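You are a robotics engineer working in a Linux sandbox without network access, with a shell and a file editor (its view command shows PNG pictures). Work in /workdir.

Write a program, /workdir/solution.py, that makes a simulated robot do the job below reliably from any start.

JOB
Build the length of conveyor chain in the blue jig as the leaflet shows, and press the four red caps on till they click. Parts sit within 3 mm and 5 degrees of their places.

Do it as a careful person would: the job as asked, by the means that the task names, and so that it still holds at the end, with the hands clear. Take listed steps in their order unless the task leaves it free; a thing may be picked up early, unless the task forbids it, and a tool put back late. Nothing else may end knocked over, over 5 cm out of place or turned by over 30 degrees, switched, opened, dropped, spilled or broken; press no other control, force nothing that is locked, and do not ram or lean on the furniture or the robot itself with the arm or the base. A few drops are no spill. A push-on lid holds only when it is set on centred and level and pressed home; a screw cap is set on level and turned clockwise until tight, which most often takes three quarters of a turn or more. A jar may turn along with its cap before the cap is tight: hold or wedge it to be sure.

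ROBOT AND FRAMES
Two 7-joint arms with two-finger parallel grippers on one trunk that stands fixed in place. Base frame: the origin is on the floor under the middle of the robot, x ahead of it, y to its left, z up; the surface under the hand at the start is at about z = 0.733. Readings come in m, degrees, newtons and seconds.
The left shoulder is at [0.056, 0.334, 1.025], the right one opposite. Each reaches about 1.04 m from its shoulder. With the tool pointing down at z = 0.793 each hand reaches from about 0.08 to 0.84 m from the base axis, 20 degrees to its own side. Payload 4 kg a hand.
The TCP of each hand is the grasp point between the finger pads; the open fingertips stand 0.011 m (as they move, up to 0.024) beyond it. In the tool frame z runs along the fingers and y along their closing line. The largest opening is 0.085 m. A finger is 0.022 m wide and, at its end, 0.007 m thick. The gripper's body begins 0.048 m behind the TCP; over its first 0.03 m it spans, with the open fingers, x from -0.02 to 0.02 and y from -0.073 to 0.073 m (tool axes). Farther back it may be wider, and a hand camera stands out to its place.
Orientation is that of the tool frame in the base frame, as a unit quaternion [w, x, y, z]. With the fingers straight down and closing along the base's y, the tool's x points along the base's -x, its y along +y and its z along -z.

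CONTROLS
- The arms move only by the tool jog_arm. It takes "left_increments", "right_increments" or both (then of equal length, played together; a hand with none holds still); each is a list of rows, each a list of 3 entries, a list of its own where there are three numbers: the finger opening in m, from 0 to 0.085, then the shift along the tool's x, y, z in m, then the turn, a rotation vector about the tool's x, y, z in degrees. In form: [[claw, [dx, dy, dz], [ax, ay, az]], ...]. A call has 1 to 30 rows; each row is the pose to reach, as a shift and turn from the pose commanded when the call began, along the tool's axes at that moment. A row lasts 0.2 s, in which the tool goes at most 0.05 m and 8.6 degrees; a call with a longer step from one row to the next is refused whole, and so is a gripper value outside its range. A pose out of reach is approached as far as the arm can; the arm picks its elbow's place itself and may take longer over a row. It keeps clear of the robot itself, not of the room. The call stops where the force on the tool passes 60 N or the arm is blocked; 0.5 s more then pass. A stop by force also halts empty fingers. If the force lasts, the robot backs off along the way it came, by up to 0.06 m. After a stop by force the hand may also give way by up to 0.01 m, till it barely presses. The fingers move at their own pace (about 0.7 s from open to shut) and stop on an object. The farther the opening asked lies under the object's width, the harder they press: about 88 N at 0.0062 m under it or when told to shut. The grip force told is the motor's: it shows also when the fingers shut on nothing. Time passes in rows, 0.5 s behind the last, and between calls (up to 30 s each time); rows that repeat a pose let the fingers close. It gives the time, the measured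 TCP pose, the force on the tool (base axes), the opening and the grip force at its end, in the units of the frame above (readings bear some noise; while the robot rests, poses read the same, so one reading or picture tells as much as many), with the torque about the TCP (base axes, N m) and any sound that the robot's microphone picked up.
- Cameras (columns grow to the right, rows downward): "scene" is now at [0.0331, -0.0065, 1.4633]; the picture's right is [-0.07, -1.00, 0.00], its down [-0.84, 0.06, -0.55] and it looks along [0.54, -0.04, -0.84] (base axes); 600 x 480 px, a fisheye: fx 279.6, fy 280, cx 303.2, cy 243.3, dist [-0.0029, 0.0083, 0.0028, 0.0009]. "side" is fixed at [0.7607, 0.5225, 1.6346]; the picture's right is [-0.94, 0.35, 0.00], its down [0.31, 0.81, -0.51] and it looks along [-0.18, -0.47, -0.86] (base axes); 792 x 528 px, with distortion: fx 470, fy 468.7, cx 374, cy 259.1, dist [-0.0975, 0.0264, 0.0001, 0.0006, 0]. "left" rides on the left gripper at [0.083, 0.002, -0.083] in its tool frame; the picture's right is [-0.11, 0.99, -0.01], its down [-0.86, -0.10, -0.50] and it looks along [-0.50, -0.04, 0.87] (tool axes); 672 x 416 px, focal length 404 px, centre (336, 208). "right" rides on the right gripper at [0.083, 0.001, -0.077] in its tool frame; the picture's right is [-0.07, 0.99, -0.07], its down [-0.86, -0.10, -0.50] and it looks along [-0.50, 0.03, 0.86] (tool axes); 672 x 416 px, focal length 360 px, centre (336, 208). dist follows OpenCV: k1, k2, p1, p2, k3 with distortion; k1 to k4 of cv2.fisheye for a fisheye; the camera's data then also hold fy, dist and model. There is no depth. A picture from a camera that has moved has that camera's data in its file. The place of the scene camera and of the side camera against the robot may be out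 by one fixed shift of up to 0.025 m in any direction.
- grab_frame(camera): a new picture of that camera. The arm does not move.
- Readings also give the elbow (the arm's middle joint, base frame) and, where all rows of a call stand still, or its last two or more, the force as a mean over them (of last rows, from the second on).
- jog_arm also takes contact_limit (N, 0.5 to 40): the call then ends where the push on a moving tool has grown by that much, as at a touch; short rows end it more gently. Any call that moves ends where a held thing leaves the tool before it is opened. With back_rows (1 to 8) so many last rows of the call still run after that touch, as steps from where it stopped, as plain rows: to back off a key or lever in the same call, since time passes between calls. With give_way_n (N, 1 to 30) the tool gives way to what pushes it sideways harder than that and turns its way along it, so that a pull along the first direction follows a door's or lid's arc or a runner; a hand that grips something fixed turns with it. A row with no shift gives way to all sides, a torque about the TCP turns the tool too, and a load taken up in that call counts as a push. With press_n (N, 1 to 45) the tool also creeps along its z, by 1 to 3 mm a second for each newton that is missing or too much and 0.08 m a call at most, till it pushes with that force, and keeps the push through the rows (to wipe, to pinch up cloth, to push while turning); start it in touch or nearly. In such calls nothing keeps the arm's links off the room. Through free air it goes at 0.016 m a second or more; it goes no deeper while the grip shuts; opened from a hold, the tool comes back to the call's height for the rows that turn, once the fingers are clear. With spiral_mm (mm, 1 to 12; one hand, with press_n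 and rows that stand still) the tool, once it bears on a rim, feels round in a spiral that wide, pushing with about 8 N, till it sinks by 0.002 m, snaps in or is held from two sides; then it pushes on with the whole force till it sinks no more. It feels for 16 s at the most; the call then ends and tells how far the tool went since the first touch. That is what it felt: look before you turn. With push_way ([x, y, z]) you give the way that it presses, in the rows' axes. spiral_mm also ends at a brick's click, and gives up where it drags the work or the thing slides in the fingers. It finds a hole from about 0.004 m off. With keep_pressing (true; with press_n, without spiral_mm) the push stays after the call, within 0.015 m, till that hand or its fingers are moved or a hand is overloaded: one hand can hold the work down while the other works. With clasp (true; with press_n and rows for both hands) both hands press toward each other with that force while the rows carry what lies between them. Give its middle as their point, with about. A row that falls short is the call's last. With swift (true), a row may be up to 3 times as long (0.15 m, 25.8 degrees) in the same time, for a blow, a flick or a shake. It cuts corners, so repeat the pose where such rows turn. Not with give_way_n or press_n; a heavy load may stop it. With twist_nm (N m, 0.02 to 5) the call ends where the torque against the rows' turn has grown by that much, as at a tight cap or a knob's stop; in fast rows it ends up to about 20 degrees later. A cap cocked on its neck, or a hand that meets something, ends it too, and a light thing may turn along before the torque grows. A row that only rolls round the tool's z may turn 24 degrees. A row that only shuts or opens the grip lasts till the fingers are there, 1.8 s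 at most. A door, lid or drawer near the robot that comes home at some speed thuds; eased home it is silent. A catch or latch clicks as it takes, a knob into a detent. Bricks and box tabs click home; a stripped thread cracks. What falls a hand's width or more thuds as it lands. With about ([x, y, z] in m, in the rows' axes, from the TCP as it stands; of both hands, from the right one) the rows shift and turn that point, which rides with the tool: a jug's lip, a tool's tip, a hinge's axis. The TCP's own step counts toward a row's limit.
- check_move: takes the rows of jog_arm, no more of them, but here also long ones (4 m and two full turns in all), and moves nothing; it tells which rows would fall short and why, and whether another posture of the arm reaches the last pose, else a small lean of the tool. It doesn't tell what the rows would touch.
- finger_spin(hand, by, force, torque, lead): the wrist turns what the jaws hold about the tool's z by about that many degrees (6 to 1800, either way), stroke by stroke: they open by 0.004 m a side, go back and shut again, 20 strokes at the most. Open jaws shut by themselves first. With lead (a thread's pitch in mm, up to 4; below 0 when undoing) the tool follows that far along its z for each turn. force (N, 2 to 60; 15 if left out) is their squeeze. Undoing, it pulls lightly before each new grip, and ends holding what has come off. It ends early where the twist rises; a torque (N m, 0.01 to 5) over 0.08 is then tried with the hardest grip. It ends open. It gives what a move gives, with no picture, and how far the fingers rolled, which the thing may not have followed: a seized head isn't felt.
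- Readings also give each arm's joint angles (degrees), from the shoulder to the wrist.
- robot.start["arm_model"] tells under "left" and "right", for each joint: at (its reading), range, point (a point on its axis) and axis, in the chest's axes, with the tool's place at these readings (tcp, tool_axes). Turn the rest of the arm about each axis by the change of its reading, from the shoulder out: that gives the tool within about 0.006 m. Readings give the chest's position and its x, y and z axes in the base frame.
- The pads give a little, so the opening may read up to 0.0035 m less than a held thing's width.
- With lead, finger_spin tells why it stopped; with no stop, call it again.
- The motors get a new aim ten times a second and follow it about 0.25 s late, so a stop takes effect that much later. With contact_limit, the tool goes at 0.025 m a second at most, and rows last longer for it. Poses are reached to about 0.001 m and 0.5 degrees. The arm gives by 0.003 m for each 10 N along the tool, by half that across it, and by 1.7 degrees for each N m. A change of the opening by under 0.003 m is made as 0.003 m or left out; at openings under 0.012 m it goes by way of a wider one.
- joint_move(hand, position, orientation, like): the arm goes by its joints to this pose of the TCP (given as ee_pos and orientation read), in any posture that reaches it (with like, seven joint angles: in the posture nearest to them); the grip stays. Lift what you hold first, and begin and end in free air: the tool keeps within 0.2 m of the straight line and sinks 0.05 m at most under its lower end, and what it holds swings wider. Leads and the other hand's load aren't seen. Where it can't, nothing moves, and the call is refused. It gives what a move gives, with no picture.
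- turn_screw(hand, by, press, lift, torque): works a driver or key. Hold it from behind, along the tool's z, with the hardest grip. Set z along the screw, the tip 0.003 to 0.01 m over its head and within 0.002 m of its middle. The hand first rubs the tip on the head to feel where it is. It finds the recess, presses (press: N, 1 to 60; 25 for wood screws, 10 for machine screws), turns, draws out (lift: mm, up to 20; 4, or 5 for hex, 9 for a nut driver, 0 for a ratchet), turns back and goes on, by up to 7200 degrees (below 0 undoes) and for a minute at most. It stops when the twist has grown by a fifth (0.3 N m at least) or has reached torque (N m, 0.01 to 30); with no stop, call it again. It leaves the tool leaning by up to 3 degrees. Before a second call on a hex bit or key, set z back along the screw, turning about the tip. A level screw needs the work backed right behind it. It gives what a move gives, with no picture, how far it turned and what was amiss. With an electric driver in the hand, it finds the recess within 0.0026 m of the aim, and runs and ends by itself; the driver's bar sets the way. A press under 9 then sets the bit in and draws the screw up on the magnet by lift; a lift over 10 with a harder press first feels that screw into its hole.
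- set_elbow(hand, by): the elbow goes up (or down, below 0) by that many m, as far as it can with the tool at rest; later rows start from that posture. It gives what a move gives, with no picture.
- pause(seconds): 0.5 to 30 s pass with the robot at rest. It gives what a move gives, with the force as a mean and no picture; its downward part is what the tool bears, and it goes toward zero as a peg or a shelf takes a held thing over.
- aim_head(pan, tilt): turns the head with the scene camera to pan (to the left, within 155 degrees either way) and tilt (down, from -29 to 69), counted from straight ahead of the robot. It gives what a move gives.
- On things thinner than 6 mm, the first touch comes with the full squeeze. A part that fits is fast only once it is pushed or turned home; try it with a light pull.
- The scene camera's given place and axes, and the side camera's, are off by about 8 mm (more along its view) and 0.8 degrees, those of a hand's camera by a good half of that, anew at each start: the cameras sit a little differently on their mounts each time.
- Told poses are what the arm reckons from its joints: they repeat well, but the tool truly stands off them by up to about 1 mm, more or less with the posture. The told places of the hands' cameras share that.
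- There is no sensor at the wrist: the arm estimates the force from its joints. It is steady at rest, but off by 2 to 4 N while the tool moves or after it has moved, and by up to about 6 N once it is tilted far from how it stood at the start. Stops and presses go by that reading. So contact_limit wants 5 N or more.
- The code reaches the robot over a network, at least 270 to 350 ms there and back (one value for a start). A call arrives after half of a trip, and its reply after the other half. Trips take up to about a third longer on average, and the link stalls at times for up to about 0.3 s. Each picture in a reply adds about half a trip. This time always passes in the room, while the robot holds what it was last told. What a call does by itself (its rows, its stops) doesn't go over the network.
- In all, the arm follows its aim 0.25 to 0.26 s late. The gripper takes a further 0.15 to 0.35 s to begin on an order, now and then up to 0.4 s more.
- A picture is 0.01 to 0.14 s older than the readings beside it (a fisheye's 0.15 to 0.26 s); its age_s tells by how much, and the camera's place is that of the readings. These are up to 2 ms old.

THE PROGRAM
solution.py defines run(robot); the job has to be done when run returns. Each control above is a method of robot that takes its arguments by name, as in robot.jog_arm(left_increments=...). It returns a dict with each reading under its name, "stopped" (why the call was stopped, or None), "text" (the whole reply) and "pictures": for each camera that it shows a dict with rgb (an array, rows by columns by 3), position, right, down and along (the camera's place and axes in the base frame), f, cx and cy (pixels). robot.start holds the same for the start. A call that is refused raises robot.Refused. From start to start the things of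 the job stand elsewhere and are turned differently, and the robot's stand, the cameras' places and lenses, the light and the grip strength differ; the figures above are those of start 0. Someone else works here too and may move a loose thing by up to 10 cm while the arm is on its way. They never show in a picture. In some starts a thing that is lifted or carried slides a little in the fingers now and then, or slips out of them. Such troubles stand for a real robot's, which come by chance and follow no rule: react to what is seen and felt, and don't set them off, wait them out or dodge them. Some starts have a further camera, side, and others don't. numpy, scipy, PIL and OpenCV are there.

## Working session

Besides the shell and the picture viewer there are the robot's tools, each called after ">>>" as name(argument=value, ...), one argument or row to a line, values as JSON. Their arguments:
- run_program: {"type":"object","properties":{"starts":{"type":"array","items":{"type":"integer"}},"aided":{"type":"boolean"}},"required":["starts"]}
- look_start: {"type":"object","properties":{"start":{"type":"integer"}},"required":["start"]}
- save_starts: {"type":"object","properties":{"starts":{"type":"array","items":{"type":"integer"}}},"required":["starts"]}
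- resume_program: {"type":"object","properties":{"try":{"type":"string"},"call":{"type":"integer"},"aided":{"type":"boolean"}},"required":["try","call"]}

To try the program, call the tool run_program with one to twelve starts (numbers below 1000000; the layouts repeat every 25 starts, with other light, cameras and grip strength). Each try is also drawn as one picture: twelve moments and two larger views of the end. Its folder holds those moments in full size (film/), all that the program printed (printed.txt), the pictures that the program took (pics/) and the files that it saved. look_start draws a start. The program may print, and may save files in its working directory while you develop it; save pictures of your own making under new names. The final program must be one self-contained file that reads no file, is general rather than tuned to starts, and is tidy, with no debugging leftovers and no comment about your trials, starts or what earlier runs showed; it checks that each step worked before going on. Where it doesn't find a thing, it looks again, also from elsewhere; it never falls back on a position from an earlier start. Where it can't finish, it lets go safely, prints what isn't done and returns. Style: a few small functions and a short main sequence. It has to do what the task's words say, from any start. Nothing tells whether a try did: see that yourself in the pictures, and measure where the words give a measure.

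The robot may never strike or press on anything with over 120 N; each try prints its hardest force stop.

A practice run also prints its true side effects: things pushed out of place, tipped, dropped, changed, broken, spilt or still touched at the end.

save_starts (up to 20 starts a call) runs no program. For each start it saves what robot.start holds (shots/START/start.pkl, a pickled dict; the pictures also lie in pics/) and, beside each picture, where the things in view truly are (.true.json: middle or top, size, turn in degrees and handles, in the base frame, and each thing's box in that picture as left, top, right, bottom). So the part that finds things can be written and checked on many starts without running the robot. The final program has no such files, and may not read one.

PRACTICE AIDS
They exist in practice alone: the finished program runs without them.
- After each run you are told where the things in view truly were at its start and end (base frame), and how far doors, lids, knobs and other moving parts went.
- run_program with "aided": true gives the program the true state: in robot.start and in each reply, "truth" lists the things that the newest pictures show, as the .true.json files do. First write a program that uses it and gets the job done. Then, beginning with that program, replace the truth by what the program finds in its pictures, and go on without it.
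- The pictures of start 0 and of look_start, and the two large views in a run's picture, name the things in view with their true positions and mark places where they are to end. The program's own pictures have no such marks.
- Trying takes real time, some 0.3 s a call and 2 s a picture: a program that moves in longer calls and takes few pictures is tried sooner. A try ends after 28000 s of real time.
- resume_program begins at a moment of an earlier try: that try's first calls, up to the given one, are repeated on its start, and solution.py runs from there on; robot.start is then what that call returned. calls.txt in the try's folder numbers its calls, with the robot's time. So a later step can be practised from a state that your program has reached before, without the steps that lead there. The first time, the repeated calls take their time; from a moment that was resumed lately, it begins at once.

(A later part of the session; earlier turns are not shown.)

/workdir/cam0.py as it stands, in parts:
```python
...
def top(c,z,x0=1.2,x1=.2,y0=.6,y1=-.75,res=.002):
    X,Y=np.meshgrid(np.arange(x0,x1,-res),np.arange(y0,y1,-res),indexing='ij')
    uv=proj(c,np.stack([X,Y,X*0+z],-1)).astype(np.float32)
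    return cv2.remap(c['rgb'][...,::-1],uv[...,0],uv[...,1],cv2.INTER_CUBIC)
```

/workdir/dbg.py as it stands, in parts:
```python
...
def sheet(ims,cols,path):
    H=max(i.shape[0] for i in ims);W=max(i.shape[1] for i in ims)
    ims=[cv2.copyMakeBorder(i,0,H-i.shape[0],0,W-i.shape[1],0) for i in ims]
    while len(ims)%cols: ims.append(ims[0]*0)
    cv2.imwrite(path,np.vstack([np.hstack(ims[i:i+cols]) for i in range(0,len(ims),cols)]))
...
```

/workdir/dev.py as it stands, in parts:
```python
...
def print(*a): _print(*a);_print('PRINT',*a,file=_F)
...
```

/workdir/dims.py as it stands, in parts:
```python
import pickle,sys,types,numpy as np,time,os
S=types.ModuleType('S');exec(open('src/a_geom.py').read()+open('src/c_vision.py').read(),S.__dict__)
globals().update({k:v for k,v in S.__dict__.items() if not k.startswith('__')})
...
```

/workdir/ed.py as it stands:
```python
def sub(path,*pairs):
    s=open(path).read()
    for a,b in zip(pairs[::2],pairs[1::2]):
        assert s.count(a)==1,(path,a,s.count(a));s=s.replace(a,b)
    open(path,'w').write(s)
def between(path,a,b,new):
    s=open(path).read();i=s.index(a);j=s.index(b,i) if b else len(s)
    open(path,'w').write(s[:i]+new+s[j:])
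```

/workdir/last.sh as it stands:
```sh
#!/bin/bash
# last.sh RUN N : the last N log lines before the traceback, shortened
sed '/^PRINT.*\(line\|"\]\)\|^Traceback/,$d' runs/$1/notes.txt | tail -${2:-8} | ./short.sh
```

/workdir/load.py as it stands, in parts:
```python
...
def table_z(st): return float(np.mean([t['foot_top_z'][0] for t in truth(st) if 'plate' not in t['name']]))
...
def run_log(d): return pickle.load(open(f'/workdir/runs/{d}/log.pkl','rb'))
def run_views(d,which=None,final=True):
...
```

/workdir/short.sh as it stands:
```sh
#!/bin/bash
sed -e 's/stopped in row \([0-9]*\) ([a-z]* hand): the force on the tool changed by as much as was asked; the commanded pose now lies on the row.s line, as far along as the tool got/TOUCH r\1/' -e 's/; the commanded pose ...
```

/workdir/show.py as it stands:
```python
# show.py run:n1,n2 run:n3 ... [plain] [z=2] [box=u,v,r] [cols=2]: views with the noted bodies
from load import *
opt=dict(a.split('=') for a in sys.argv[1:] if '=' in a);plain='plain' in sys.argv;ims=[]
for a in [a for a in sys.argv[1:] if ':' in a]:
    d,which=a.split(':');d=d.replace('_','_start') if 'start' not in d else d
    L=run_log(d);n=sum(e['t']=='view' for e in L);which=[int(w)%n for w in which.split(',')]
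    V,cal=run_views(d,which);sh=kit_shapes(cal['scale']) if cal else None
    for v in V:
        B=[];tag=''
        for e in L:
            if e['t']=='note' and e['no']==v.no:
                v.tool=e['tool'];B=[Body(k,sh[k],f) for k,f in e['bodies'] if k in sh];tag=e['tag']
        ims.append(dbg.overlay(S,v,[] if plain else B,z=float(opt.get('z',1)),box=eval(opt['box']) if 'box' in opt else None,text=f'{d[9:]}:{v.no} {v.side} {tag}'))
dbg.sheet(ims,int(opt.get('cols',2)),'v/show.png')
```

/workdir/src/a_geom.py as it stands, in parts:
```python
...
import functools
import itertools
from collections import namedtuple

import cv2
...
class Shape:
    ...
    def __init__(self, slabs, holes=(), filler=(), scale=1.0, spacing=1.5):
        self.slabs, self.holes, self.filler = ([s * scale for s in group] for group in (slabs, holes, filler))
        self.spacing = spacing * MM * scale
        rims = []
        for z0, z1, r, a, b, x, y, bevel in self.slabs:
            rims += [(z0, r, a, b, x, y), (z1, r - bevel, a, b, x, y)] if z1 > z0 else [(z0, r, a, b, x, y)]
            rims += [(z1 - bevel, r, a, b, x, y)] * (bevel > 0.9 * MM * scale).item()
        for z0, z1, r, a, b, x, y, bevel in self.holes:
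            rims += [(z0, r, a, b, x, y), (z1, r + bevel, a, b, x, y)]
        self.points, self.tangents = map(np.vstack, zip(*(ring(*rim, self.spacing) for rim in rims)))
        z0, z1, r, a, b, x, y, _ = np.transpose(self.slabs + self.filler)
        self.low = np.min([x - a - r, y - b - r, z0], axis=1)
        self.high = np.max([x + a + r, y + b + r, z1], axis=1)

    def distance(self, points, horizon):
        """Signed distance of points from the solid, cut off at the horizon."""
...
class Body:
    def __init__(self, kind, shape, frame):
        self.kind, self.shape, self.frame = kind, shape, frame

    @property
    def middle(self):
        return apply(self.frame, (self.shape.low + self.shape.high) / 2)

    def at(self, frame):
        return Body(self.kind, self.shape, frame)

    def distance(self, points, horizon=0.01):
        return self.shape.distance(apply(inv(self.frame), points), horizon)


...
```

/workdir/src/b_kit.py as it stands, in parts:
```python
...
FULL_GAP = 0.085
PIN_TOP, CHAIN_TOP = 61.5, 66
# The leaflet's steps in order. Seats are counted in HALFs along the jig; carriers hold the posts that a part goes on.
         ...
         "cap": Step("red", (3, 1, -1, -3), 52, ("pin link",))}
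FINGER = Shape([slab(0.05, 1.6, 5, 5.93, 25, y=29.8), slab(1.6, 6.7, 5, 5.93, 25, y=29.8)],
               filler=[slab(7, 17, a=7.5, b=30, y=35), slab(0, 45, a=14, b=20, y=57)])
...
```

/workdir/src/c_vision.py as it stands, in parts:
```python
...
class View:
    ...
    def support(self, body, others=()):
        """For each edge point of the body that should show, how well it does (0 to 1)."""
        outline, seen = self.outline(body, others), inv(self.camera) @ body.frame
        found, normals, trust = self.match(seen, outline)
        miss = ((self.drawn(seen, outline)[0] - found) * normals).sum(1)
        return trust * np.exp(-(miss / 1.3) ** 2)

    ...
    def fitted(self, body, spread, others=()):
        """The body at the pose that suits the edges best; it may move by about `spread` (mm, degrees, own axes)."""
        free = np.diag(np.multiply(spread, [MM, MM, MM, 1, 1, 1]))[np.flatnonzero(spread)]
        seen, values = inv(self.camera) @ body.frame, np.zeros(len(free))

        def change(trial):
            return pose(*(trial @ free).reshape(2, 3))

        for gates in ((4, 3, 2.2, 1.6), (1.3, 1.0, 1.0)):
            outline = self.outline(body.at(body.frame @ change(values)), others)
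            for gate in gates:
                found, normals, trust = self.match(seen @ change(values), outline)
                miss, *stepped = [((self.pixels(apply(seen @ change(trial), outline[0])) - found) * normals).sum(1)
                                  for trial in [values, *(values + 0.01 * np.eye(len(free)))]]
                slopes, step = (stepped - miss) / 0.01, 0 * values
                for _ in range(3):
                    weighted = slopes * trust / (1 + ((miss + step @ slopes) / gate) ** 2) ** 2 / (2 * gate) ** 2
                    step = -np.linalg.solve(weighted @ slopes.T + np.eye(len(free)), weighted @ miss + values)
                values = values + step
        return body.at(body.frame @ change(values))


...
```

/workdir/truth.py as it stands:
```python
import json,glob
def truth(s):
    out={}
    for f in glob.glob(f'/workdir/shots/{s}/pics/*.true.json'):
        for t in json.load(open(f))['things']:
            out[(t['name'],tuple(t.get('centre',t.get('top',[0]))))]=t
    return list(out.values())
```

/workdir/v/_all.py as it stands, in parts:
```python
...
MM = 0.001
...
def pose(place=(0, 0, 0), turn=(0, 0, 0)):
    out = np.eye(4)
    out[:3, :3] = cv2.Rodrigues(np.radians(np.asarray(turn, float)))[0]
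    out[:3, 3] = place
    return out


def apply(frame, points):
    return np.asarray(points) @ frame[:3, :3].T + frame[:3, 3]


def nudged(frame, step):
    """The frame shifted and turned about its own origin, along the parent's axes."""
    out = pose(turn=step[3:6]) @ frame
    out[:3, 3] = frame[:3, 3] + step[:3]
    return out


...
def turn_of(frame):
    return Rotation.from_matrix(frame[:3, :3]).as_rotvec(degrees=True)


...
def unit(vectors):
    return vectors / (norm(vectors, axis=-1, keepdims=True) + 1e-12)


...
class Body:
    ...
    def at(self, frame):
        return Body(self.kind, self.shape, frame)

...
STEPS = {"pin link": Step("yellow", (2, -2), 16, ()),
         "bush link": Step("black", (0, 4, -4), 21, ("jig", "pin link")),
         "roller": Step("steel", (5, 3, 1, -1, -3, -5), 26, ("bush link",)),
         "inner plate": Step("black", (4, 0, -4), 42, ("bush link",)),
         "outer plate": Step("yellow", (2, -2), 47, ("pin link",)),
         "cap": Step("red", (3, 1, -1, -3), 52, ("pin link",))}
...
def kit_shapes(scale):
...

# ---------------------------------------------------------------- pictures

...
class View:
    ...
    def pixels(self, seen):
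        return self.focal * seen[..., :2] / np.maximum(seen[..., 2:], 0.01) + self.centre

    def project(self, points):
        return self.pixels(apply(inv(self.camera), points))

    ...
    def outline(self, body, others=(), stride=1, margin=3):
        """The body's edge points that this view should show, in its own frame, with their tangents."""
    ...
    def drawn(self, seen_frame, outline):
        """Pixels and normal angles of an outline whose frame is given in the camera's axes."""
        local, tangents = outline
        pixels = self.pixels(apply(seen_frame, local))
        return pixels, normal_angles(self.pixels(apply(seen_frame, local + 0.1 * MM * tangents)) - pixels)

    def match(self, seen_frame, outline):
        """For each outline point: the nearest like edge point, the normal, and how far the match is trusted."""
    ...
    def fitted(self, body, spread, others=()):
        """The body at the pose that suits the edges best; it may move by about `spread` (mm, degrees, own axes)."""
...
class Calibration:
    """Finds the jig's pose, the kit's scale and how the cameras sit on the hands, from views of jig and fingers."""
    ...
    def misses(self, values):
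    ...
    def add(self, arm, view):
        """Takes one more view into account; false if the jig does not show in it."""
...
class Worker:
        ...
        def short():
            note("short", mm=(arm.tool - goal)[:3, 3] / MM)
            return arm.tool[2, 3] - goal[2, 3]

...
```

View /workdir/v/show.png

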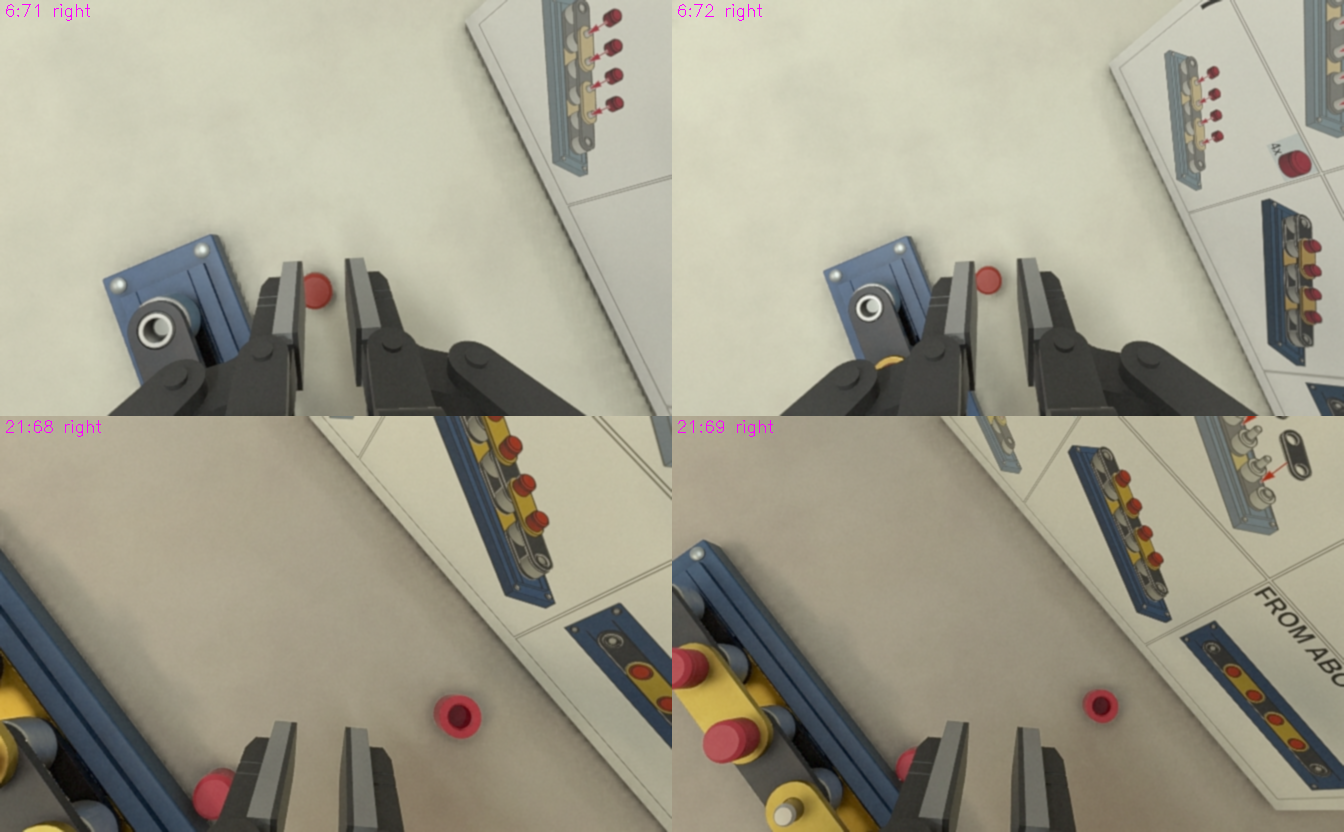

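```bash
cd /workdir
cat > t7.py <<'E'
from load import *
class A: pass
for st in sys.argv[1:]:
    d='011_start'+st;L=run_log(d);V,cal=run_views(d,range(44));E=[e for e in L if e['t']=='view']
    arms={}
    for e in E:
        a=arms.setdefault(e['side'],A());a.told_mount=e['told']
    C=Calibration([arms['left'],arms['right']],cal['jig'],cal['scale'])
    for i in (0,1,2,5,6,7):
        ok=C.add(arms[V[i].side],V[i])
        if not ok: print('view',i,'no jig')
    def rep(tag):
        x=least_squares(C.misses,np.zeros(17),loss='soft_l1').x;C.misses(x)
        print(st,tag,'scale %.4f'%C.scale,'jig',np.round(x[:3]*15,1),'L',np.round(x[5:11]*[4,4,4,.5,.5,.5],2),'R',np.round(x[11:]*[4,4,4,.5,.5,.5],2))
        return x
    rep('cal')
    print('  res',[ (v.no,k[0],np.round((v.project(apply(C.jig_frame,p*C.scale) if k=='jig' else p)-px).mean(0),1).tolist()) for a,v,k,p,px in C.marks if v.no in (1,6) or k=='jig'])
    sh=kit_shapes(C.scale)
    for e in L:
        if e['t']=='note' and e['tag']=='check' and e['no']<44:
            v=V[e['no']];v.mount=arms[v.side].mount;B=[Body(k,sh[k],f) for k,f in e['bodies'] if k!='jig']
            jig=v.fitted(Body('jig',sh['jig'],C.jig_frame),[10,10,10,1,1,2],B);pts=v.outline(jig,B)[0];pts=pts[::len(pts)//10]
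            C.marks.append((arms[v.side],v,'jig',pts/C.scale,v.project(apply(jig.frame,pts))))
    rep('all')
    C.marks=[m for m in C.marks if m[2]=='jig'];rep('nof')
E
python3 t7.py 7 6 10 2>&1 | tail -20; for s in 6 7; do grep -B1 ^held runs/011_start$s/notes.txt | grep -v '^--' | sed -e 's/.*joi \(.\).*\] H/\1 H/' -e 's/ F .*//' | paste - - | head -7; done
```

```text
7 cal scale 1.0058 jig [-0.  0.  0.] L [ 1.62  3.27 -0.57  0.59  0.09  0.31] R [-1.41  4.66 -5.68  0.59  0.19 -0.08]
  res [(0, 'j', [0.1, -0.0]), (1, 'j', [0.5, -0.0]), (1, 'f', [-0.6, -0.0]), (1, 'f', [1.2, 0.3]), (2, 'j', [-0.8, 0.0]), (5, 'j', [-0.0, 0.3]), (6, 'j', [0.2, -1.1]), (6, 'f', [-0.2, -0.0]), (6, 'f', [0.2, 0.3]), (7, 'j', [-0.2, 0.2])]
7 all scale 1.0156 jig [ 0.1 -0.4 -2.2] L [ 1.95  2.85 -0.74  0.52 -0.02  0.13] R [-1.07  4.65 -5.88  0.63  0.14 -0.29]
7 nof scale 1.0213 jig [ 0.2 -0.1 -0.5] L [ 3.22  2.67 -3.84  0.47 -0.05  0.17] R [ 0.97  4.21 -8.93  0.51 -0.01 -0.24]
6 cal scale 0.9775 jig [-0. -0. -0.] L [-5.66  3.37  7.99 -0.18  0.12 -0.19] R [-3.73  1.27 -1.95 -0.36  0.05  0.24]
  res [(0, 'j', [-0.2, 0.1]), (1, 'j', [0.1, -0.0]), (1, 'f', [-0.1, -0.0]), (1, 'f', [-0.1, 0.1]), (2, 'j', [0.2, -0.1]), (5, 'j', [-0.1, -0.1]), (6, 'j', [0.1, 0.2]), (6, 'f', [-0.0, -0.1]), (6, 'f', [-0.1, 0.1]), (7, 'j', [0.1, -0.0])]
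6 all scale 0.9748 jig [0.1 0.  1.1] L [-5.58  3.47  7.92 -0.19  0.13 -0.11] R [-3.81  1.25 -1.81 -0.37  0.08  0.3 ]
6 nof scale 0.9747 jig [0.1 0.  0.5] L [-5.42  3.53  8.64 -0.2   0.04 -0.06] R [-3.52  1.18 -0.88 -0.4  -0.06  0.31]
10 cal scale 1.0263 jig [ 0.2  0.1 -0.2] L [-2.76 -6.44  4.62  0.38  0.11  0.38] R [-1.89  1.87  6.95 -0.25  0.13  0.42]
  res [(0, 'j', [-0.4, -0.7]), (1, 'j', [0.7, 0.6]), (1, 'f', [-0.2, -2.2]), (1, 'f', [-0.9, -0.0]), (2, 'j', [0.2, 0.3]), (5, 'j', [-0.1, 0.2]), (6, 'j', [0.9, 0.6]), (6, 'f', [0.1, -0.8]), (6, 'f', [-0.6, 1.1]), (7, 'j', [-0.2, -0.5])]
10 all scale 1.0222 jig [0.2 0.1 1.3] L [-3.23 -5.65  4.91  0.4   0.21  0.33] R [-1.43  1.77  7.05 -0.17  0.14  0.35]
10 nof scale 1.0209 jig [0.1 0.4 0.2] L [-2.86 -4.4   6.47  0.6  -0.02  0.4 ] R [-1.79  2.01  8.54 -0.13  0.02  0.34]
l H-7 L20 R0 g61.3	held d [-0.1, 0.2, -0.0] [-0.1, 0.4, -0.0] v12 sup 0.73 354
l H-77 L20 R-0 g11.5	held d [-0.3, 0.5, 0.0] [0.1, 0.3, -0.8] v15 sup 0.77 280
l H-7 L10 R0 g67.5	held d [0.1, -1.7, 0.0] [-0.1, -0.2, -0.7] v18 sup 0.4 365
r H-6 L20 R0 g68.0	held d [0.1, -0.8, 0.0] [-0.4, 0.0, 0.3] v23 sup 0.74 380
r H-6 L0 R-0 g68.0	held d [0.0, -0.1, 0.0] [-0.3, 0.3, 0.1] v26 sup 0.73 370
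r H83 L20 R0 g30.8	held d [0.8, 0.0, 0.0] [-0.2, -0.8, 0.0] v29 sup 0.71 169
r H98 L20 R-0 g30.8	held d [0.1, 0.0, 0.0] [0.0, -0.6, -0.0] v32 sup 0.68 169
l H12 L20 R0 g63.7	held d [0.1, -1.1, 0.0] [-0.1, -0.1, 0.1] v12 sup 0.61 365
l H12 L20 R-0 g63.7	held d [0.0, -0.7, 0.0] [-0.1, -0.1, 0.1] v15 sup 0.62 360
l H12 L20 R-0 g70.7	held d [-0.0, -1.5, 0.0] [-0.2, -0.2, 0.4] v18 sup 0.62 373
l H11 L10 R-0 g70.7	held d [-0.0, -1.4, 0.0] [0.6, -0.2, 0.1] v21 sup 0.56 370
l H13 L30 R-0 g70.7	held d [-0.0, -1.0, 0.0] [-0.1, -0.4, -0.2] v24 sup 0.59 384
```

```bash
cd /workdir; cat > t7.py <<'E'
from load import *
class A: pass
out={}
for d in ['010_start0','010_start4']+['011_start%d'%s for s in (1,3,6,7,8,9,10,21)]:
    L=run_log(d);E=[e for e in L if e['t']=='view'];ch=[e for e in L if e['t']=='note' and e['tag']=='check'][:11]
    V,cal=run_views(d,list(range(11))+[e['no'] for e in ch]);V={v.no:v for v in V};arms={}
    for e in E:
        a=arms.setdefault(e['side'],A());a.told_mount=e['told']
    C=Calibration([arms['left'],arms['right']],cal['jig'],cal['scale']);ok=[C.add(arms[V[i].side],V[i]) for i in range(11)]
    sh=kit_shapes(C.scale)
    for e in ch:
        v=V[e['no']];v.mount=arms[v.side].mount;B=[Body(k,sh[k],f) for k,f in e['bodies'] if k!='jig']
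        jig=v.fitted(Body('jig',sh['jig'],C.jig_frame),[10,10,10,1,1,2],B);pts=v.outline(jig,B)[0];pts=pts[::len(pts)//10]
        C.marks.append((arms[v.side],v,'jig',pts/C.scale,v.project(apply(jig.frame,pts))))
    out[d]=dict(cal=cal,told={s:a.told_mount for s,a in arms.items()},marks=[(v.side,v.no,v.tool,v.focal,v.centre,k,p,px) for a,v,k,p,px in C.marks])
    print(d,''.join('01'[int(o)] for o in ok))
pickle.dump(out,open('marks.pkl','wb'))
E
time python3 t7.py 2>&1 | tail -12
cat > t8.py <<'E'
from load import *
D=pickle.load(open('marks.pkl','rb'))
def solve(o,sel,k,sf=0.7):
    M=[m for m in o['marks'] if sel(m)]
    def f(x,raw=False):
        mt={s:nudged(o['told'][s],st*[4*MM,4*MM,4*MM,.5,.5,.5]) for s,st in zip(('left','right'),x[5:].reshape(2,6))}
        sc=o['cal']['scale']+.05*x[4];J=o['cal']['jig']@pose(.015*x[:3],(0,0,3*x[3]));R=[x];RR=[]
        for s,no,t,fo,c,kind,p,px in M:
            q=apply(inv(t@mt[s]),apply(J,p*sc) if kind=='jig' else p);r=fo*q[:,:2]/q[:,2:]+c-px;RR.append((no,kind,r))
            R.append(((r-k*r.mean(0))/.7 if kind=='jig' else r/sf).ravel())
        return RR if raw else np.concatenate(R)
    x=least_squares(f,np.zeros(17),loss='soft_l1').x
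    return x*np.r_[15,15,15,3,5,[4,4,4,.5,.5,.5]*2],f(x,True)
if __name__=='__main__':
  ref={d:solve(o,lambda m:True,.7) for d,o in D.items()}
  for d,o in D.items():
    x,R=ref[d];print(d,'scale %.4f'%(o['cal']['scale']+x[4]/100),'z-true %.1f'%((o['cal']['jig'][2,3]-table_z(int(d[9:])))*1e3+x[2]),'jigres',[round(float(norm(r.mean(0))),1) for n,k,r in R if k=='jig' and n<11],'fing',np.round(np.quantile([norm(r) for n,k,r in R if k!='jig'],[.5,1]),1))
  for name,sel,k in [('6 k0',lambda m:m[1] in(0,1,2,5,6,7),0),('6 k.7',lambda m:m[1] in(0,1,2,5,6,7),.7),('11 k0',lambda m:m[1]<11,0),('11 k.7',lambda m:m[1]<11,.7)]:
    E=np.array([solve(o,sel,k)[0]-ref[d][0] for d,o in D.items()]);print(name,'z',np.round(E[:,2],1),'sc%',np.round(E[:,4],1))
E
python3 t8.py 2>&1 | tail -20
```

```text
010_start0 11111111101
010_start4 11110111101
011_start1 11111111101
011_start3 11111111101
011_start6 11111111111
011_start7 11111111111
011_start8 11111111101
011_start9 11110111101
011_start10 11110111101
011_start21 11111111111
010_start0 scale 0.9591 z-true 0.0 jigres [0.4, 1.1, 0.8, 0.6, 0.9, 0.2, 0.6, 1.0, 0.5, 0.2] fing [0.1 0.2]
010_start4 scale 0.9738 z-true -0.7 jigres [0.2, 1.1, 0.2, 0.6, 0.3, 0.5, 0.1, 1.1, 1.5] fing [0.3 0.6]
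011_start1 scale 1.0412 z-true 0.8 jigres [0.4, 0.6, 1.3, 0.8, 1.3, 0.1, 1.0, 0.7, 1.3, 1.1] fing [0.3 0.5]
011_start3 scale 0.9313 z-true 0.4 jigres [0.7, 0.4, 0.9, 0.5, 1.1, 0.5, 0.4, 0.1, 0.7, 1.0] fing [0.7 0.8]
011_start6 scale 0.9741 z-true 0.8 jigres [0.2, 0.2, 0.7, 0.8, 1.6, 0.2, 0.7, 0.6, 1.3, 0.2, 3.9] fing [0.3 0.5]
011_start7 scale 1.0141 z-true 0.5 jigres [0.6, 1.1, 1.8, 4.1, 1.3, 0.7, 1.6, 1.6, 2.0, 0.8, 0.9] fing [0.3 0.5]
011_start8 scale 0.9335 z-true -0.7 jigres [0.6, 0.4, 0.1, 0.4, 2.5, 0.6, 0.5, 0.7, 0.7, 3.8] fing [0.1 0.2]
011_start9 scale 1.0755 z-true 0.0 jigres [0.4, 0.8, 1.7, 1.0, 1.3, 0.8, 0.7, 1.4, 1.6] fing [0.3 0.9]
011_start10 scale 1.0222 z-true -0.3 jigres [0.8, 3.0, 1.0, 0.4, 0.9, 1.2, 2.0, 1.4, 1.6] fing [0.7 1.1]
011_start21 scale 1.0458 z-true 0.1 jigres [0.5, 0.6, 0.5, 0.0, 0.3, 0.3, 0.5, 0.5, 0.5, 0.5, 0.1] fing [0.2 0.3]
6 k0 z [-0.2 -0.  -1.5 -0.2 -1.4  2.8 -0.4  1.6 -1.8 -0.2] sc% [-0.1 -0.   0.4  0.   0.3 -0.8  0.1 -0.5  0.4  0.1]
6 k.7 z [ 0.1 -0.2 -0.2 -0.3 -0.8  0.4  0.1  0.9 -0.8 -0.1] sc% [-0.1 -0.  -0.   0.1  0.1 -0.1 -0.1 -0.4  0.2  0.1]
11 k0 z [-0.5 -0.6 -1.  -0.7 -0.9  1.2 -0.3  0.6 -1.5 -0.4] sc% [ 0.1  0.2  0.2  0.2  0.1 -0.1  0.1 -0.1  0.2  0.2]
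11 k.7 z [-0.2 -0.7 -0.4 -0.1 -0.5  0.4 -0.   0.3 -0.5 -0. ] sc% [ 0.1  0.2  0.1  0.   0.1 -0.2 -0.  -0.1  0.   0. ]
real	0m58.623s
user	0m58.649s
sys	0m0.540s
```

```bash
cd /workdir; cat cam0.py | head -30; cat truth.py; ls shots | head -30 | tr '\n' ' '; python3 - <<'E'
import re,glob,numpy as np
for f in sorted(glob.glob('runs/01[01]_*/notes.txt')):
    lo=(9,);hi=(-9,)
    for l in open(f):
        m=re.match(r'\s+\d+ jo. (.) \S+ \[(.*?)\] H(\S+) L(\S+)',l)
        if m:
            p=np.array(eval(m[2]));H,L=np.radians([float(m[3]),float(m[4])]);w=p+.31*np.array([-np.sin(L)*np.cos(H),-np.sin(L)*np.sin(H),np.cos(L)])
            lo=min(lo,(round(w[1],2),round(w[0],2)));hi=max(hi,(round(w[1],2),round(w[0],2)))
    print(f[5:16],[float(x) for x in lo+hi],end='; ')
E
```

```text
import numpy as np,cv2,pickle
def proj(c,P):
    d=np.asarray(P)-c['position'];x,y,z=d@c['right'],d@c['down'],d@c['along']
    z=np.maximum(z,1e-3);x,y=x/z,y/z;m=c.get('model')
    if m=='fisheye':
        r=np.hypot(x,y)+1e-9;t=np.arctan(r);k=c['dist'];g=t*(1+k[0]*t**2+k[1]*t**4+k[2]*t**6+k[3]*t**8)/r;x,y=x*g,y*g
    elif m=='radial':
        k=c['dist'];r2=x*x+y*y;g=1+k[0]*r2+k[1]*r2*r2
        x,y=x*g+2*k[2]*x*y+k[3]*(r2+2*x*x),y*g+k[2]*(r2+2*y*y)+2*k[3]*x*y
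    return np.stack([c['f']*x+c['cx'],c.get('fy',c['f'])*y+c['cy']],-1)
def top(c,z,x0=1.2,x1=.2,y0=.6,y1=-.75,res=.002):
    X,Y=np.meshgrid(np.arange(x0,x1,-res),np.arange(y0,y1,-res),indexing='ij')
    uv=proj(c,np.stack([X,Y,X*0+z],-1)).astype(np.float32)
    return cv2.remap(c['rgb'][...,::-1],uv[...,0],uv[...,1],cv2.INTER_CUBIC)
import json,glob
def truth(s):
    out={}
    for f in glob.glob(f'/workdir/shots/{s}/pics/*.true.json'):
        for t in json.load(open(f))['things']:
            out[(t['name'],tuple(t.get('centre',t.get('top',[0]))))]=t
    return list(out.values())
0 1 10 1009 11 12 13 14 15 16 17 18 19 2 20 21 22 23 24 25 26 3 4 5 6 7 8 9 010_start0/ [-0.39, 0.58, 0.42, 0.36]; 010_start4/ [-0.38, 0.6, 0.52, 0.75]; 011_start1/ [-0.44, 0.73, 0.42, 0.36]; 011_start10 [-0.52, 0.67, 0.42, 0.36]; 011_start2/ [-0.38, 0.47, 0.42, 0.36]; 011_start21 [-0.4, 0.41, 0.42, 0.36]; 011_start3/ [-0.51, 0.66, 0.45, 0.65]; 011_start5/ [-0.41, 0.43, 0.42, 0.36]; 011_start6/ [-0.52, 0.58, 0.42, 0.36]; 011_start7/ [-0.37, 0.47, 0.42, 0.64]; 011_start8/ [-0.59, 0.67, 0.42, 0.36]; 011_start9/ [-0.33, 0.36, 0.42, 0.36]; 
```

```bash
cd /workdir; cat > t9.py <<'E'
import cv2,numpy as np,pickle,dbg
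from cam0 import *
from truth import truth
ims=[]
for s in range(25):
    c=pickle.load(open(f'shots/{s}/start.pkl','rb'))['pictures']['scene'];c={k:np.array(v) if isinstance(v,list) else v for k,v in c.items()}
    r=.007;im=top(c,.733,1.35,0,1.1,-1.0,r)
    P=lambda x,y:(int((1.1-y)/r),int((1.35-x)/r))
    for y in(-.7,-.5,.5): cv2.line(im,P(0,y),P(1.35,y),(255,0,255),1)
    for x in(.5,1): cv2.line(im,P(x,1.1),P(x,1.0),(255,0,255),1);cv2.line(im,P(x,-1),P(x,-.8),(255,0,255),1)
    cv2.putText(im,str(s),(130,185),0,.6,(0,255,255),2);ims.append(im)
dbg.sheet(ims,5,'v/m.png')
E
python3 t9.py
```

```text
(no output)
```

View /workdir/v/m.png

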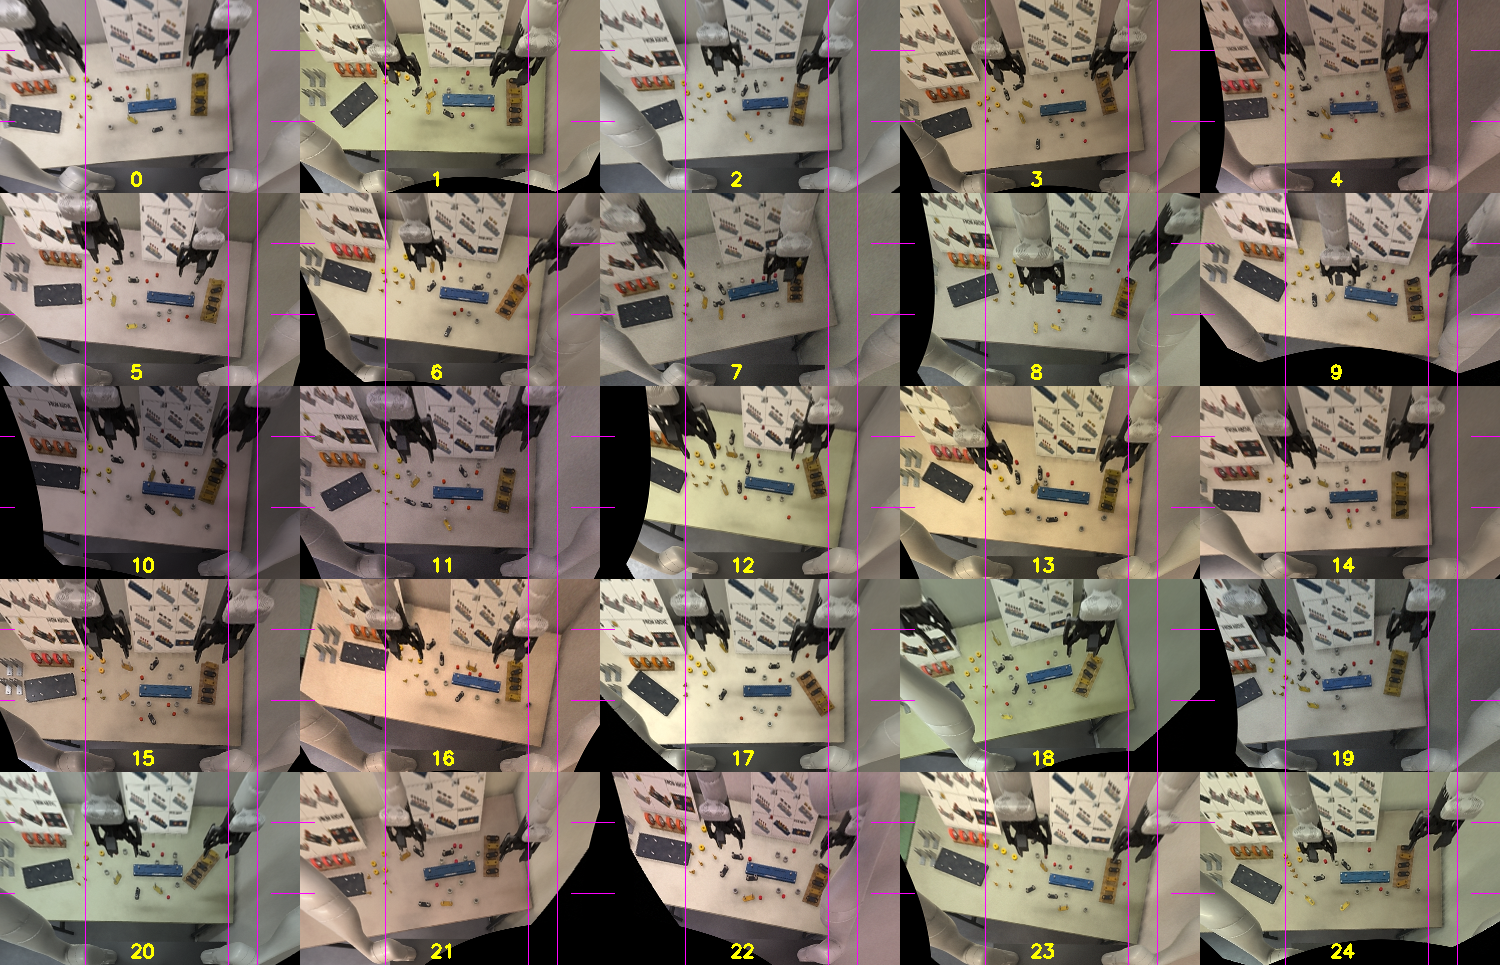

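```bash
cd /workdir; cp -r src src_v1
python3 - <<'E'
from ed import *
sub('src/c_vision.py','''it may move by about `spread` (mm, degrees, own axes)."""''','''it may move by about `spread` (mm and degrees)."""''',
'''        seen, values = inv(self.camera) @ body.frame, np.zeros(len(free))

        def change(trial):
            return pose(*(trial @ free).reshape(2, 3))
''','''        to_camera, values = inv(self.camera), np.zeros(len(free))

        def frame(trial):
            return nudged(body.frame, trial @ free)
''',
'body.at(body.frame @ change(values)), others)','body.at(frame(values)), others)',
'self.match(seen @ change(values), outline)','self.match(to_camera @ frame(values), outline)',
'apply(seen @ change(trial), outline[0])','apply(to_camera @ frame(trial), outline[0])',
'return body.at(body.frame @ change(values))','return body.at(frame(values))')
E
cat > t10.py <<'E'
from load import *
R=[]
for d in ['010_start0','010_start4']+['011_start%d'%s for s in (1,3,5,6,7,8,9,10,21)]:
    L=run_log(d)
    for e in L:
        if e['t']=='note' and e['tag'] in('held','check'):
            (v,),cal=run_views(d,[e['no']]);sh=kit_shapes(cal['scale']);v.tool=e['tool']
            B=[Body(k,sh[k],f) for k,f in e['bodies']];b=B[0];O=B[1:]
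            if e['tag']=='check':
                f=b.frame.copy();f[2,3]=cal['jig'][2,3]+STEPS[b.kind].height*MM*cal['scale'];b=b.at(f)
                v.tool=[x for x in L if x['t']=='view'][e['no']]['tool']
                ch=v.fitted(O[0],[1,1,.2,.1,.1,.2],O[1:]+[b]).frame@inv(O[0].frame);v.tool=inv(ch)@v.tool
                b=v.fitted(b,[1,1,0,0,0,1],O)
            c=v.fitted(b,[4,4,4,6,6,6],O);m=(c.middle-b.middle)*1e3
            R.append((d[9:],e['no'],e['tag'],b.kind,v.support(b,O).mean(),v.support(c,O).mean(),*m,*turn_of(c.frame@inv(b.frame))))
pickle.dump(R,open('v/t10.pkl','wb'))
for tag in('held','check'):
  for k in STEPS:
    A=np.array([r[4:] for r in R if r[2]==tag and r[3]==k]);g=A[:,1]-A[:,0]
    print(tag,k,len(A),'sup',np.round(np.quantile(A[:,0],[0,.5]),2),'gain',np.round(np.quantile(g,[.5,.9,1]),2),'z %.1f+-%.1f'%(A[:,4].mean(),A[:,4].std()),'xy %.1f'%np.sqrt((A[:,2:4]**2).sum(1).mean()),'tilt',np.round(np.quantile(np.hypot(A[:,5],A[:,6]),[.5,.9,1]),1))
for r in R:
    if r[5]-r[4]>.09: print(*r[:4],np.round(r[4:6],2),np.round(r[6:],1))
E
time python3 t10.py 2>&1 | tail -40
```

```text
3 28 check roller [0.76 0.91] [ 0.1 -0.3  2.4 -4.6 -2.1  1.2]
3 30 held roller [0.69 0.79] [-0.3  0.6  1.9  0.8  0.2 -0. ]
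3 31 check roller [0.76 0.93] [ 0.2 -0.2  1.9 -3.6 -5.3 -0.3]
3 33 held roller [0.68 0.77] [-0.   0.7  1.8  1.2 -0.6 -0. ]
3 37 check roller [0.78 0.91] [ 0.2 -0.3  1.5 -4.3 -4.2 -1.4]
3 45 held inner plate [0.79 0.9 ] [ 0.1 -0.  -1.5 -1.3 -1.   0.1]
5 15 held pin link [0.57 0.8 ] [-1.   0.4 -2.1  0.2 -0.6 -0. ]
6 30 check roller [0.8  0.92] [ 0.2  0.   2.4 -2.4 -3.9  1.7]
6 45 check roller [0.74 0.89] [ 0.2 -0.   5.6 -0.5 -0.7 -0. ]
7 21 held bush link [0.56 0.74] [-1.1 -0.2 -2.3  0.1 -0.8  0.1]
7 24 held bush link [0.59 0.68] [-0.4  0.  -1.8 -0.2 -0.2  0. ]
8 28 check roller [0.73 0.91] [-0.7 -0.3  4.5  2.9 -1.6  0.7]
8 37 check roller [0.77 0.92] [ 0.2  0.3  3.5 -1.1 -2.9  1.8]
8 42 held roller [0.64 0.78] [-0.3 -0.6  2.1 -0.2  0.5 -0. ]
8 45 held inner plate [0.67 0.88] [-0.2 -0.4  1.7 -0.3  0.6 -0. ]
8 70 check cap [0.74 0.83] [ 0.6  0.3  2.  -0.1 -0.8 -0.1]
9 21 held bush link [0.59 0.69] [-0.4  0.2 -1.  -0.2 -0.1  0.2]
9 31 check roller [0.61 0.74] [-0.3  0.4  2.9  4.  -0.7  2. ]
9 37 check roller [0.69 0.88] [-0.1  0.1  3.4  1.2  1.4 -1. ]
9 40 check roller [0.67 0.89] [ 0.  -0.1  4.   2.4  0.8  2.4]
9 43 check roller [0.58 0.82] [ 0.6  0.   5.8  0.8 -1.3 -0. ]
10 27 held roller [0.67 0.81] [ 0.3 -0.6  2.1 -0.7 -0.2 -0. ]
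10 34 check roller [0.78 0.95] [-0.1 -0.   2.9 -2.9  1.5 -0. ]
10 36 held roller [0.65 0.79] [ 0.8 -0.7  2.  -0.4  0.5 -0. ]
10 37 check roller [0.8  0.92] [ 0.2 -0.1  3.3  0.9  1.7 -0.9]
10 39 held roller [0.63 0.75] [-0.2 -0.8  2.1 -0.9  0.2  0. ]
10 42 held roller [0.62 0.76] [-0.6 -0.7  2.4 -0.9  0.4  0.1]
10 45 held inner plate [0.69 0.83] [-0.3 -0.8  1.7 -1.4  0.7 -0.2]
10 48 held inner plate [0.65 0.85] [-0.2 -0.2  1.8 -0.2  0.5  0.1]
10 51 held inner plate [0.74 0.86] [ 0.1  0.2  1.3  0.6 -0.   0. ]
10 54 held outer plate [0.71 0.83] [ 0.2  0.4  1.5  1.1 -0.1 -0. ]
10 57 held outer plate [0.71 0.85] [ 0.2  0.5  1.7  1.2  0.4 -0.1]
10 63 held cap [0.62 0.72] [-0.2  0.7  1.5  1.4  0.9 -0. ]
10 70 check cap [0.54 0.64] [ 0.  -0.4  2.  -0.5 -0.6 -0.6]
21 29 held roller [0.72 0.82] [-0.2  0.7  1.4  1.1  0.   0. ]
21 30 check roller [0.69 0.93] [-0.1  0.1  2.9 -4.5 -2.3 -1.3]
21 32 held roller [0.73 0.85] [-0.2  0.7  1.5  0.8 -0.  -0. ]
21 33 check roller [0.74 0.86] [ 0.1 -0.2  2.4 -4.  -0.3  0.2]
21 38 held roller [0.67 0.8 ] [ 0.5 -0.7  1.8 -0.8 -0.6 -0. ]
21 44 held roller [0.66 0.78] [ 0.2 -0.6  1.6 -0.6 -0.5  0.2]
real	0m33.484s
user	0m32.729s
sys	0m1.551s
```

```bash
cd /workdir; cat > t11.py <<'E'
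from load import *
R=pickle.load(open('v/t10.pkl','rb'))
for tag in('held','check'):
  for k in STEPS:
    A=np.array([r[4:] for r in R if r[2]==tag and r[3]==k]);g=A[:,1]-A[:,0]
    print(tag,k,len(A),'sup',np.round(np.quantile(A[:,0],[0,.5]),2),'gain',np.round(np.quantile(g,[.5,.9,1]),2),'z %.1f+-%.1f'%(A[:,4].mean(),A[:,4].std()),'xy %.1f'%np.sqrt((A[:,2:4]**2).sum(1).mean()),'tilt',np.round(np.quantile(np.hypot(A[:,5],A[:,6]),[.5,.9,1]),1))
# signed radial residuals per rim for rollers and caps
import collections
res=collections.defaultdict(list)
for d in ['010_start0','010_start4']+['011_start%d'%s for s in (3,6,8,21)]:
    L=run_log(d)
    for e in L:
        if e['t']=='note' and e['tag'] in('held','check') and e['bodies'][0][0] in('roller','cap'):
            (v,),cal=run_views(d,[e['no']]);sh=kit_shapes(cal['scale']);v.tool=e['tool'];s=cal['scale']
            B=[Body(k,sh[k],f) for k,f in e['bodies']];b=B[0];O=B[1:]
            if e['tag']=='check':
                f=b.frame.copy();f[2,3]=cal['jig'][2,3]+STEPS[b.kind].height*MM*s;b=v.fitted(b.at(f),[1,1,0,0,0,0],O)
            ol=v.outline(b,O);seen=inv(v.camera)@b.frame;found,n,tr=v.match(seen,ol);px=v.drawn(seen,ol)[0]
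            rad=unit(ol[0]*[1,1,0]);g=((v.pixels(apply(seen,ol[0]+rad*MM*s))-px)*n).sum(1);m=((found-px)*n).sum(1)
            for p,t,a,gg,w in zip(ol[0],ol[1],m,g,tr):
                if w>.6 and abs(a)<3.5: res[b.kind,e['tag'],round(norm(p[:2])/MM/s,2),'wall' if t[2] else round(p[2]/MM/s,1)].append(a/gg)
for k,a in sorted(res.items(),key=str): print(*k,len(a),np.round(np.quantile(a,[.25,.5,.75]),2))
E
python3 t11.py 2>&1 | tail -40
```

```text
held pin link 22 sup [0.57 0.73] gain [0.02 0.09 0.23] z 0.1+-0.7 xy 0.3 tilt [0.1 0.3 0.6]
held bush link 30 sup [0.4  0.68] gain [0.01 0.09 0.19] z -0.2+-0.9 xy 0.3 tilt [0.2 0.6 1. ]
held roller 53 sup [0.51 0.66] gain [0.06 0.13 0.14] z 1.3+-0.7 xy 0.5 tilt [0.8 1.3 4.3]
held inner plate 20 sup [0.65 0.79] gain [0.04 0.14 0.21] z 0.6+-0.8 xy 0.3 tilt [0.7 1.6 1.6]
held outer plate 12 sup [0.67 0.76] gain [0.04 0.11 0.13] z 0.7+-0.9 xy 0.4 tilt [1.2 1.4 1.5]
held cap 21 sup [0.61 0.74] gain [0.04 0.07 0.1 ] z 0.7+-0.4 xy 0.4 tilt [1.  1.5 1.8]
check pin link 21 sup [0.79 0.84] gain [0.01 0.01 0.03] z 0.2+-0.2 xy 0.1 tilt [0.2 0.4 0.5]
check bush link 29 sup [0.51 0.65] gain [0.02 0.04 0.05] z 0.3+-0.5 xy 0.2 tilt [0.8 1.5 2.4]
check roller 53 sup [0.58 0.77] gain [0.08 0.18 0.24] z 2.0+-1.6 xy 0.3 tilt [3.  5.1 6.4]
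check inner plate 18 sup [0.63 0.73] gain [0.04 0.08 0.12] z 1.0+-0.7 xy 0.4 tilt [3.  7.3 7.6]
check outer plate 12 sup [0.75 0.82] gain [0.03 0.06 0.06] z -0.4+-0.4 xy 0.2 tilt [1.9 3.  3.8]
check cap 21 sup [0.43 0.83] gain [0.03 0.09 0.1 ] z 1.1+-0.6 xy 0.3 tilt [0.7 1.  1.2]
cap check 11.25 wall 208 [0.06 0.14 0.19]
cap check 11.25 0.3 230 [0.05 0.11 0.18]
cap check 11.25 11.9 796 [-0.01  0.07  0.22]
cap check 9.05 14.1 554 [-0.07 -0.02  0.05]
cap held 11.25 wall 129 [-0.01  0.06  0.14]
cap held 11.25 0.3 331 [0.08 0.17 0.26]
cap held 11.25 11.9 620 [-0.04  0.04  0.11]
cap held 9.05 14.1 463 [-0.07 -0.02  0.04]
roller check 10.05 0.4 231 [-0.31  0.37  0.7 ]
roller check 10.45 16.0 1529 [0.01 0.14 0.27]
roller check 15.45 16.0 2292 [0.05 0.18 0.31]
roller check 15.75 wall 699 [-0.19 -0.06  0.07]
roller check 15.75 0.4 784 [-0.61 -0.24  0.08]
roller held 10.05 0.4 683 [-0.17 -0.01  0.09]
roller held 10.45 16.0 1511 [-0.12  0.11  0.26]
roller held 15.45 16.0 1900 [-0.09  0.02  0.2 ]
roller held 15.75 wall 541 [-0.37 -0.12  0.17]
roller held 15.75 0.4 866 [0.11 0.22 0.34]
```

```bash
cd /workdir; python3 - <<'E'
from ed import *
# ---- geometry
sub('src/a_geom.py','import itertools\n','import itertools\nimport re\n',
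'''        self.high = np.max([x + a + r, y + b + r, z1], axis=1)
''','''        self.high = np.max([x + a + r, y + b + r, z1], axis=1)
        self.radius, self.half = r[0], a[0]
''',
'''    def at(self, frame):
''','''    @property
    def points(self):
        return apply(self.frame, self.shape.points)

    def at(self, frame):
''')
# ---- kit
between('src/b_kit.py','PIN_TOP, CHAIN_TOP','FINGER = ','''CHAIN_TOP = 66
# The leaflet's steps in order. Seats are counted in HALFs along the jig. A part is guided for the last `lead` mm by
# its pocket or by the posts of its carriers. Tilts are the ways in which it can lie on the table.
Step = namedtuple("Step", "colour seats height lead carriers tilts")
STEPS = {"pin link": Step("yellow", (2, -2), 16, 5.3, (), (0, 103, 180)),
         "bush link": Step("black", (0, 4, -4), 21, 18, ("jig", "pin link"), (0, 105, 180)),
         "roller": Step("steel", (5, 3, 1, -1, -3, -5), 26, 20, ("bush link",), (0, 90)),
         "inner plate": Step("black", (4, 0, -4), 42, 4.7, ("bush link",), (0,)),
         "outer plate": Step("yellow", (2, -2), 47, 14.5, ("pin link",), (0,)),
         "cap": Step("red", (3, 1, -1, -3), 52, 9.5, ("pin link",), (0, 90, 180))}
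''')
E
cat ed.py; sed -n 1,22p src/b_kit.py
```

```text
def sub(path,*pairs):
    s=open(path).read()
    for a,b in zip(pairs[::2],pairs[1::2]):
        assert s.count(a)==1,(path,a,s.count(a));s=s.replace(a,b)
    open(path,'w').write(s)
def between(path,a,b,new):
    s=open(path).read();i=s.index(a);j=s.index(b,i) if b else len(s)
    open(path,'w').write(s[:i]+new+s[j:])
# ---------------------------------------------------------------- the kit and the hand (mm, before scaling)

HALF = 25.4  # from a link's middle to each of its posts or holes
BOTH = (1, -1)
RACK_HEIGHT = 15 * MM
FULL_GAP = 0.085
CHAIN_TOP = 66
# The leaflet's steps in order. Seats are counted in HALFs along the jig. A part is guided for the last `lead` mm by
# its pocket or by the posts of its carriers. Tilts are the ways in which it can lie on the table.
Step = namedtuple("Step", "colour seats height lead carriers tilts")
STEPS = {"pin link": Step("yellow", (2, -2), 16, 5.3, (), (0, 103, 180)),
         "bush link": Step("black", (0, 4, -4), 21, 18, ("jig", "pin link"), (0, 105, 180)),
         "roller": Step("steel", (5, 3, 1, -1, -3, -5), 26, 20, ("bush link",), (0, 90)),
         "inner plate": Step("black", (4, 0, -4), 42, 4.7, ("bush link",), (0,)),
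         "outer plate": Step("yellow", (2, -2), 47, 14.5, ("pin link",), (0,)),
         "cap": Step("red", (3, 1, -1, -3), 52, 9.5, ("pin link",), (0, 90, 180))}
FINGER = Shape([slab(0.05, 1.6, 5, 5.93, 25, y=29.8), slab(1.6, 6.7, 5, 5.93, 25, y=29.8)],
               filler=[slab(7, 17, a=7.5, b=30, y=35), slab(0, 45, a=14, b=20, y=57)])


def kit_shapes(scale):
    def pair(*sizes, x=HALF, y=0.0, **more):
```

```bash
cd /workdir; grep -E "^  (35[3-7]|41[4-7]) " runs/010_start0/notes.txt | ./short.sh 110; grep -E "^ *(37[3-6])\b" runs/010_start0/calls.txt | cut -c1-300; grep -A4 "^  75 " runs/011_start6/notes.txt | ./short.sh 100
```

```text
  353 jog r 869.2 [.5785,-.0095,.8206] H96 L1 R-0 g28.5 F [-1.5,.9,-.9]
  354 jog r 874.2 [.5795,-.0099,.7973] H96 L1 R-0 g28.5 F [-1.8,-1.5,1.5] cl=6
  355 jog r 875.6 [.5787,-.0092,.7956] H96 L1 R-0 g38.0 F [.1,1.2,-.2]
  356 jog r 877.6 [.579,-.0099,.8535] H96 L1 R-0 g38.0 F [-1.3,1.1,-1.3]
  357 jog r 879.4 [.6188,-.0297,.8476] H96 L-0 R-0 g85.3 F [-.9,1.3,1.0]
  414 jog l 1007.9 [.5772,.0139,.8147] H5 L10 R-0 g22.0 F [-13.4,8.4,43.2] press_n=42 heard: snap
  415 jog l 1010.1 [.5766,.0138,.8148] H5 L10 R-0 g31.2 F [.3,-.9,-1.2]
  416 jog l 1011.8 [.5769,.0146,.8244] H5 L10 R0 g31.2 F [-.7,.0,-1.9]
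  417 jog l 1013.4 [.5557,.0157,.8306] H5 L10 R0 g84.8 F [-.5,.0,-1.3]
373 915.1 s jog_arm
374 917.4 s jog_arm
375 919.0 s jog_arm
376 920.6 s jog_arm
```

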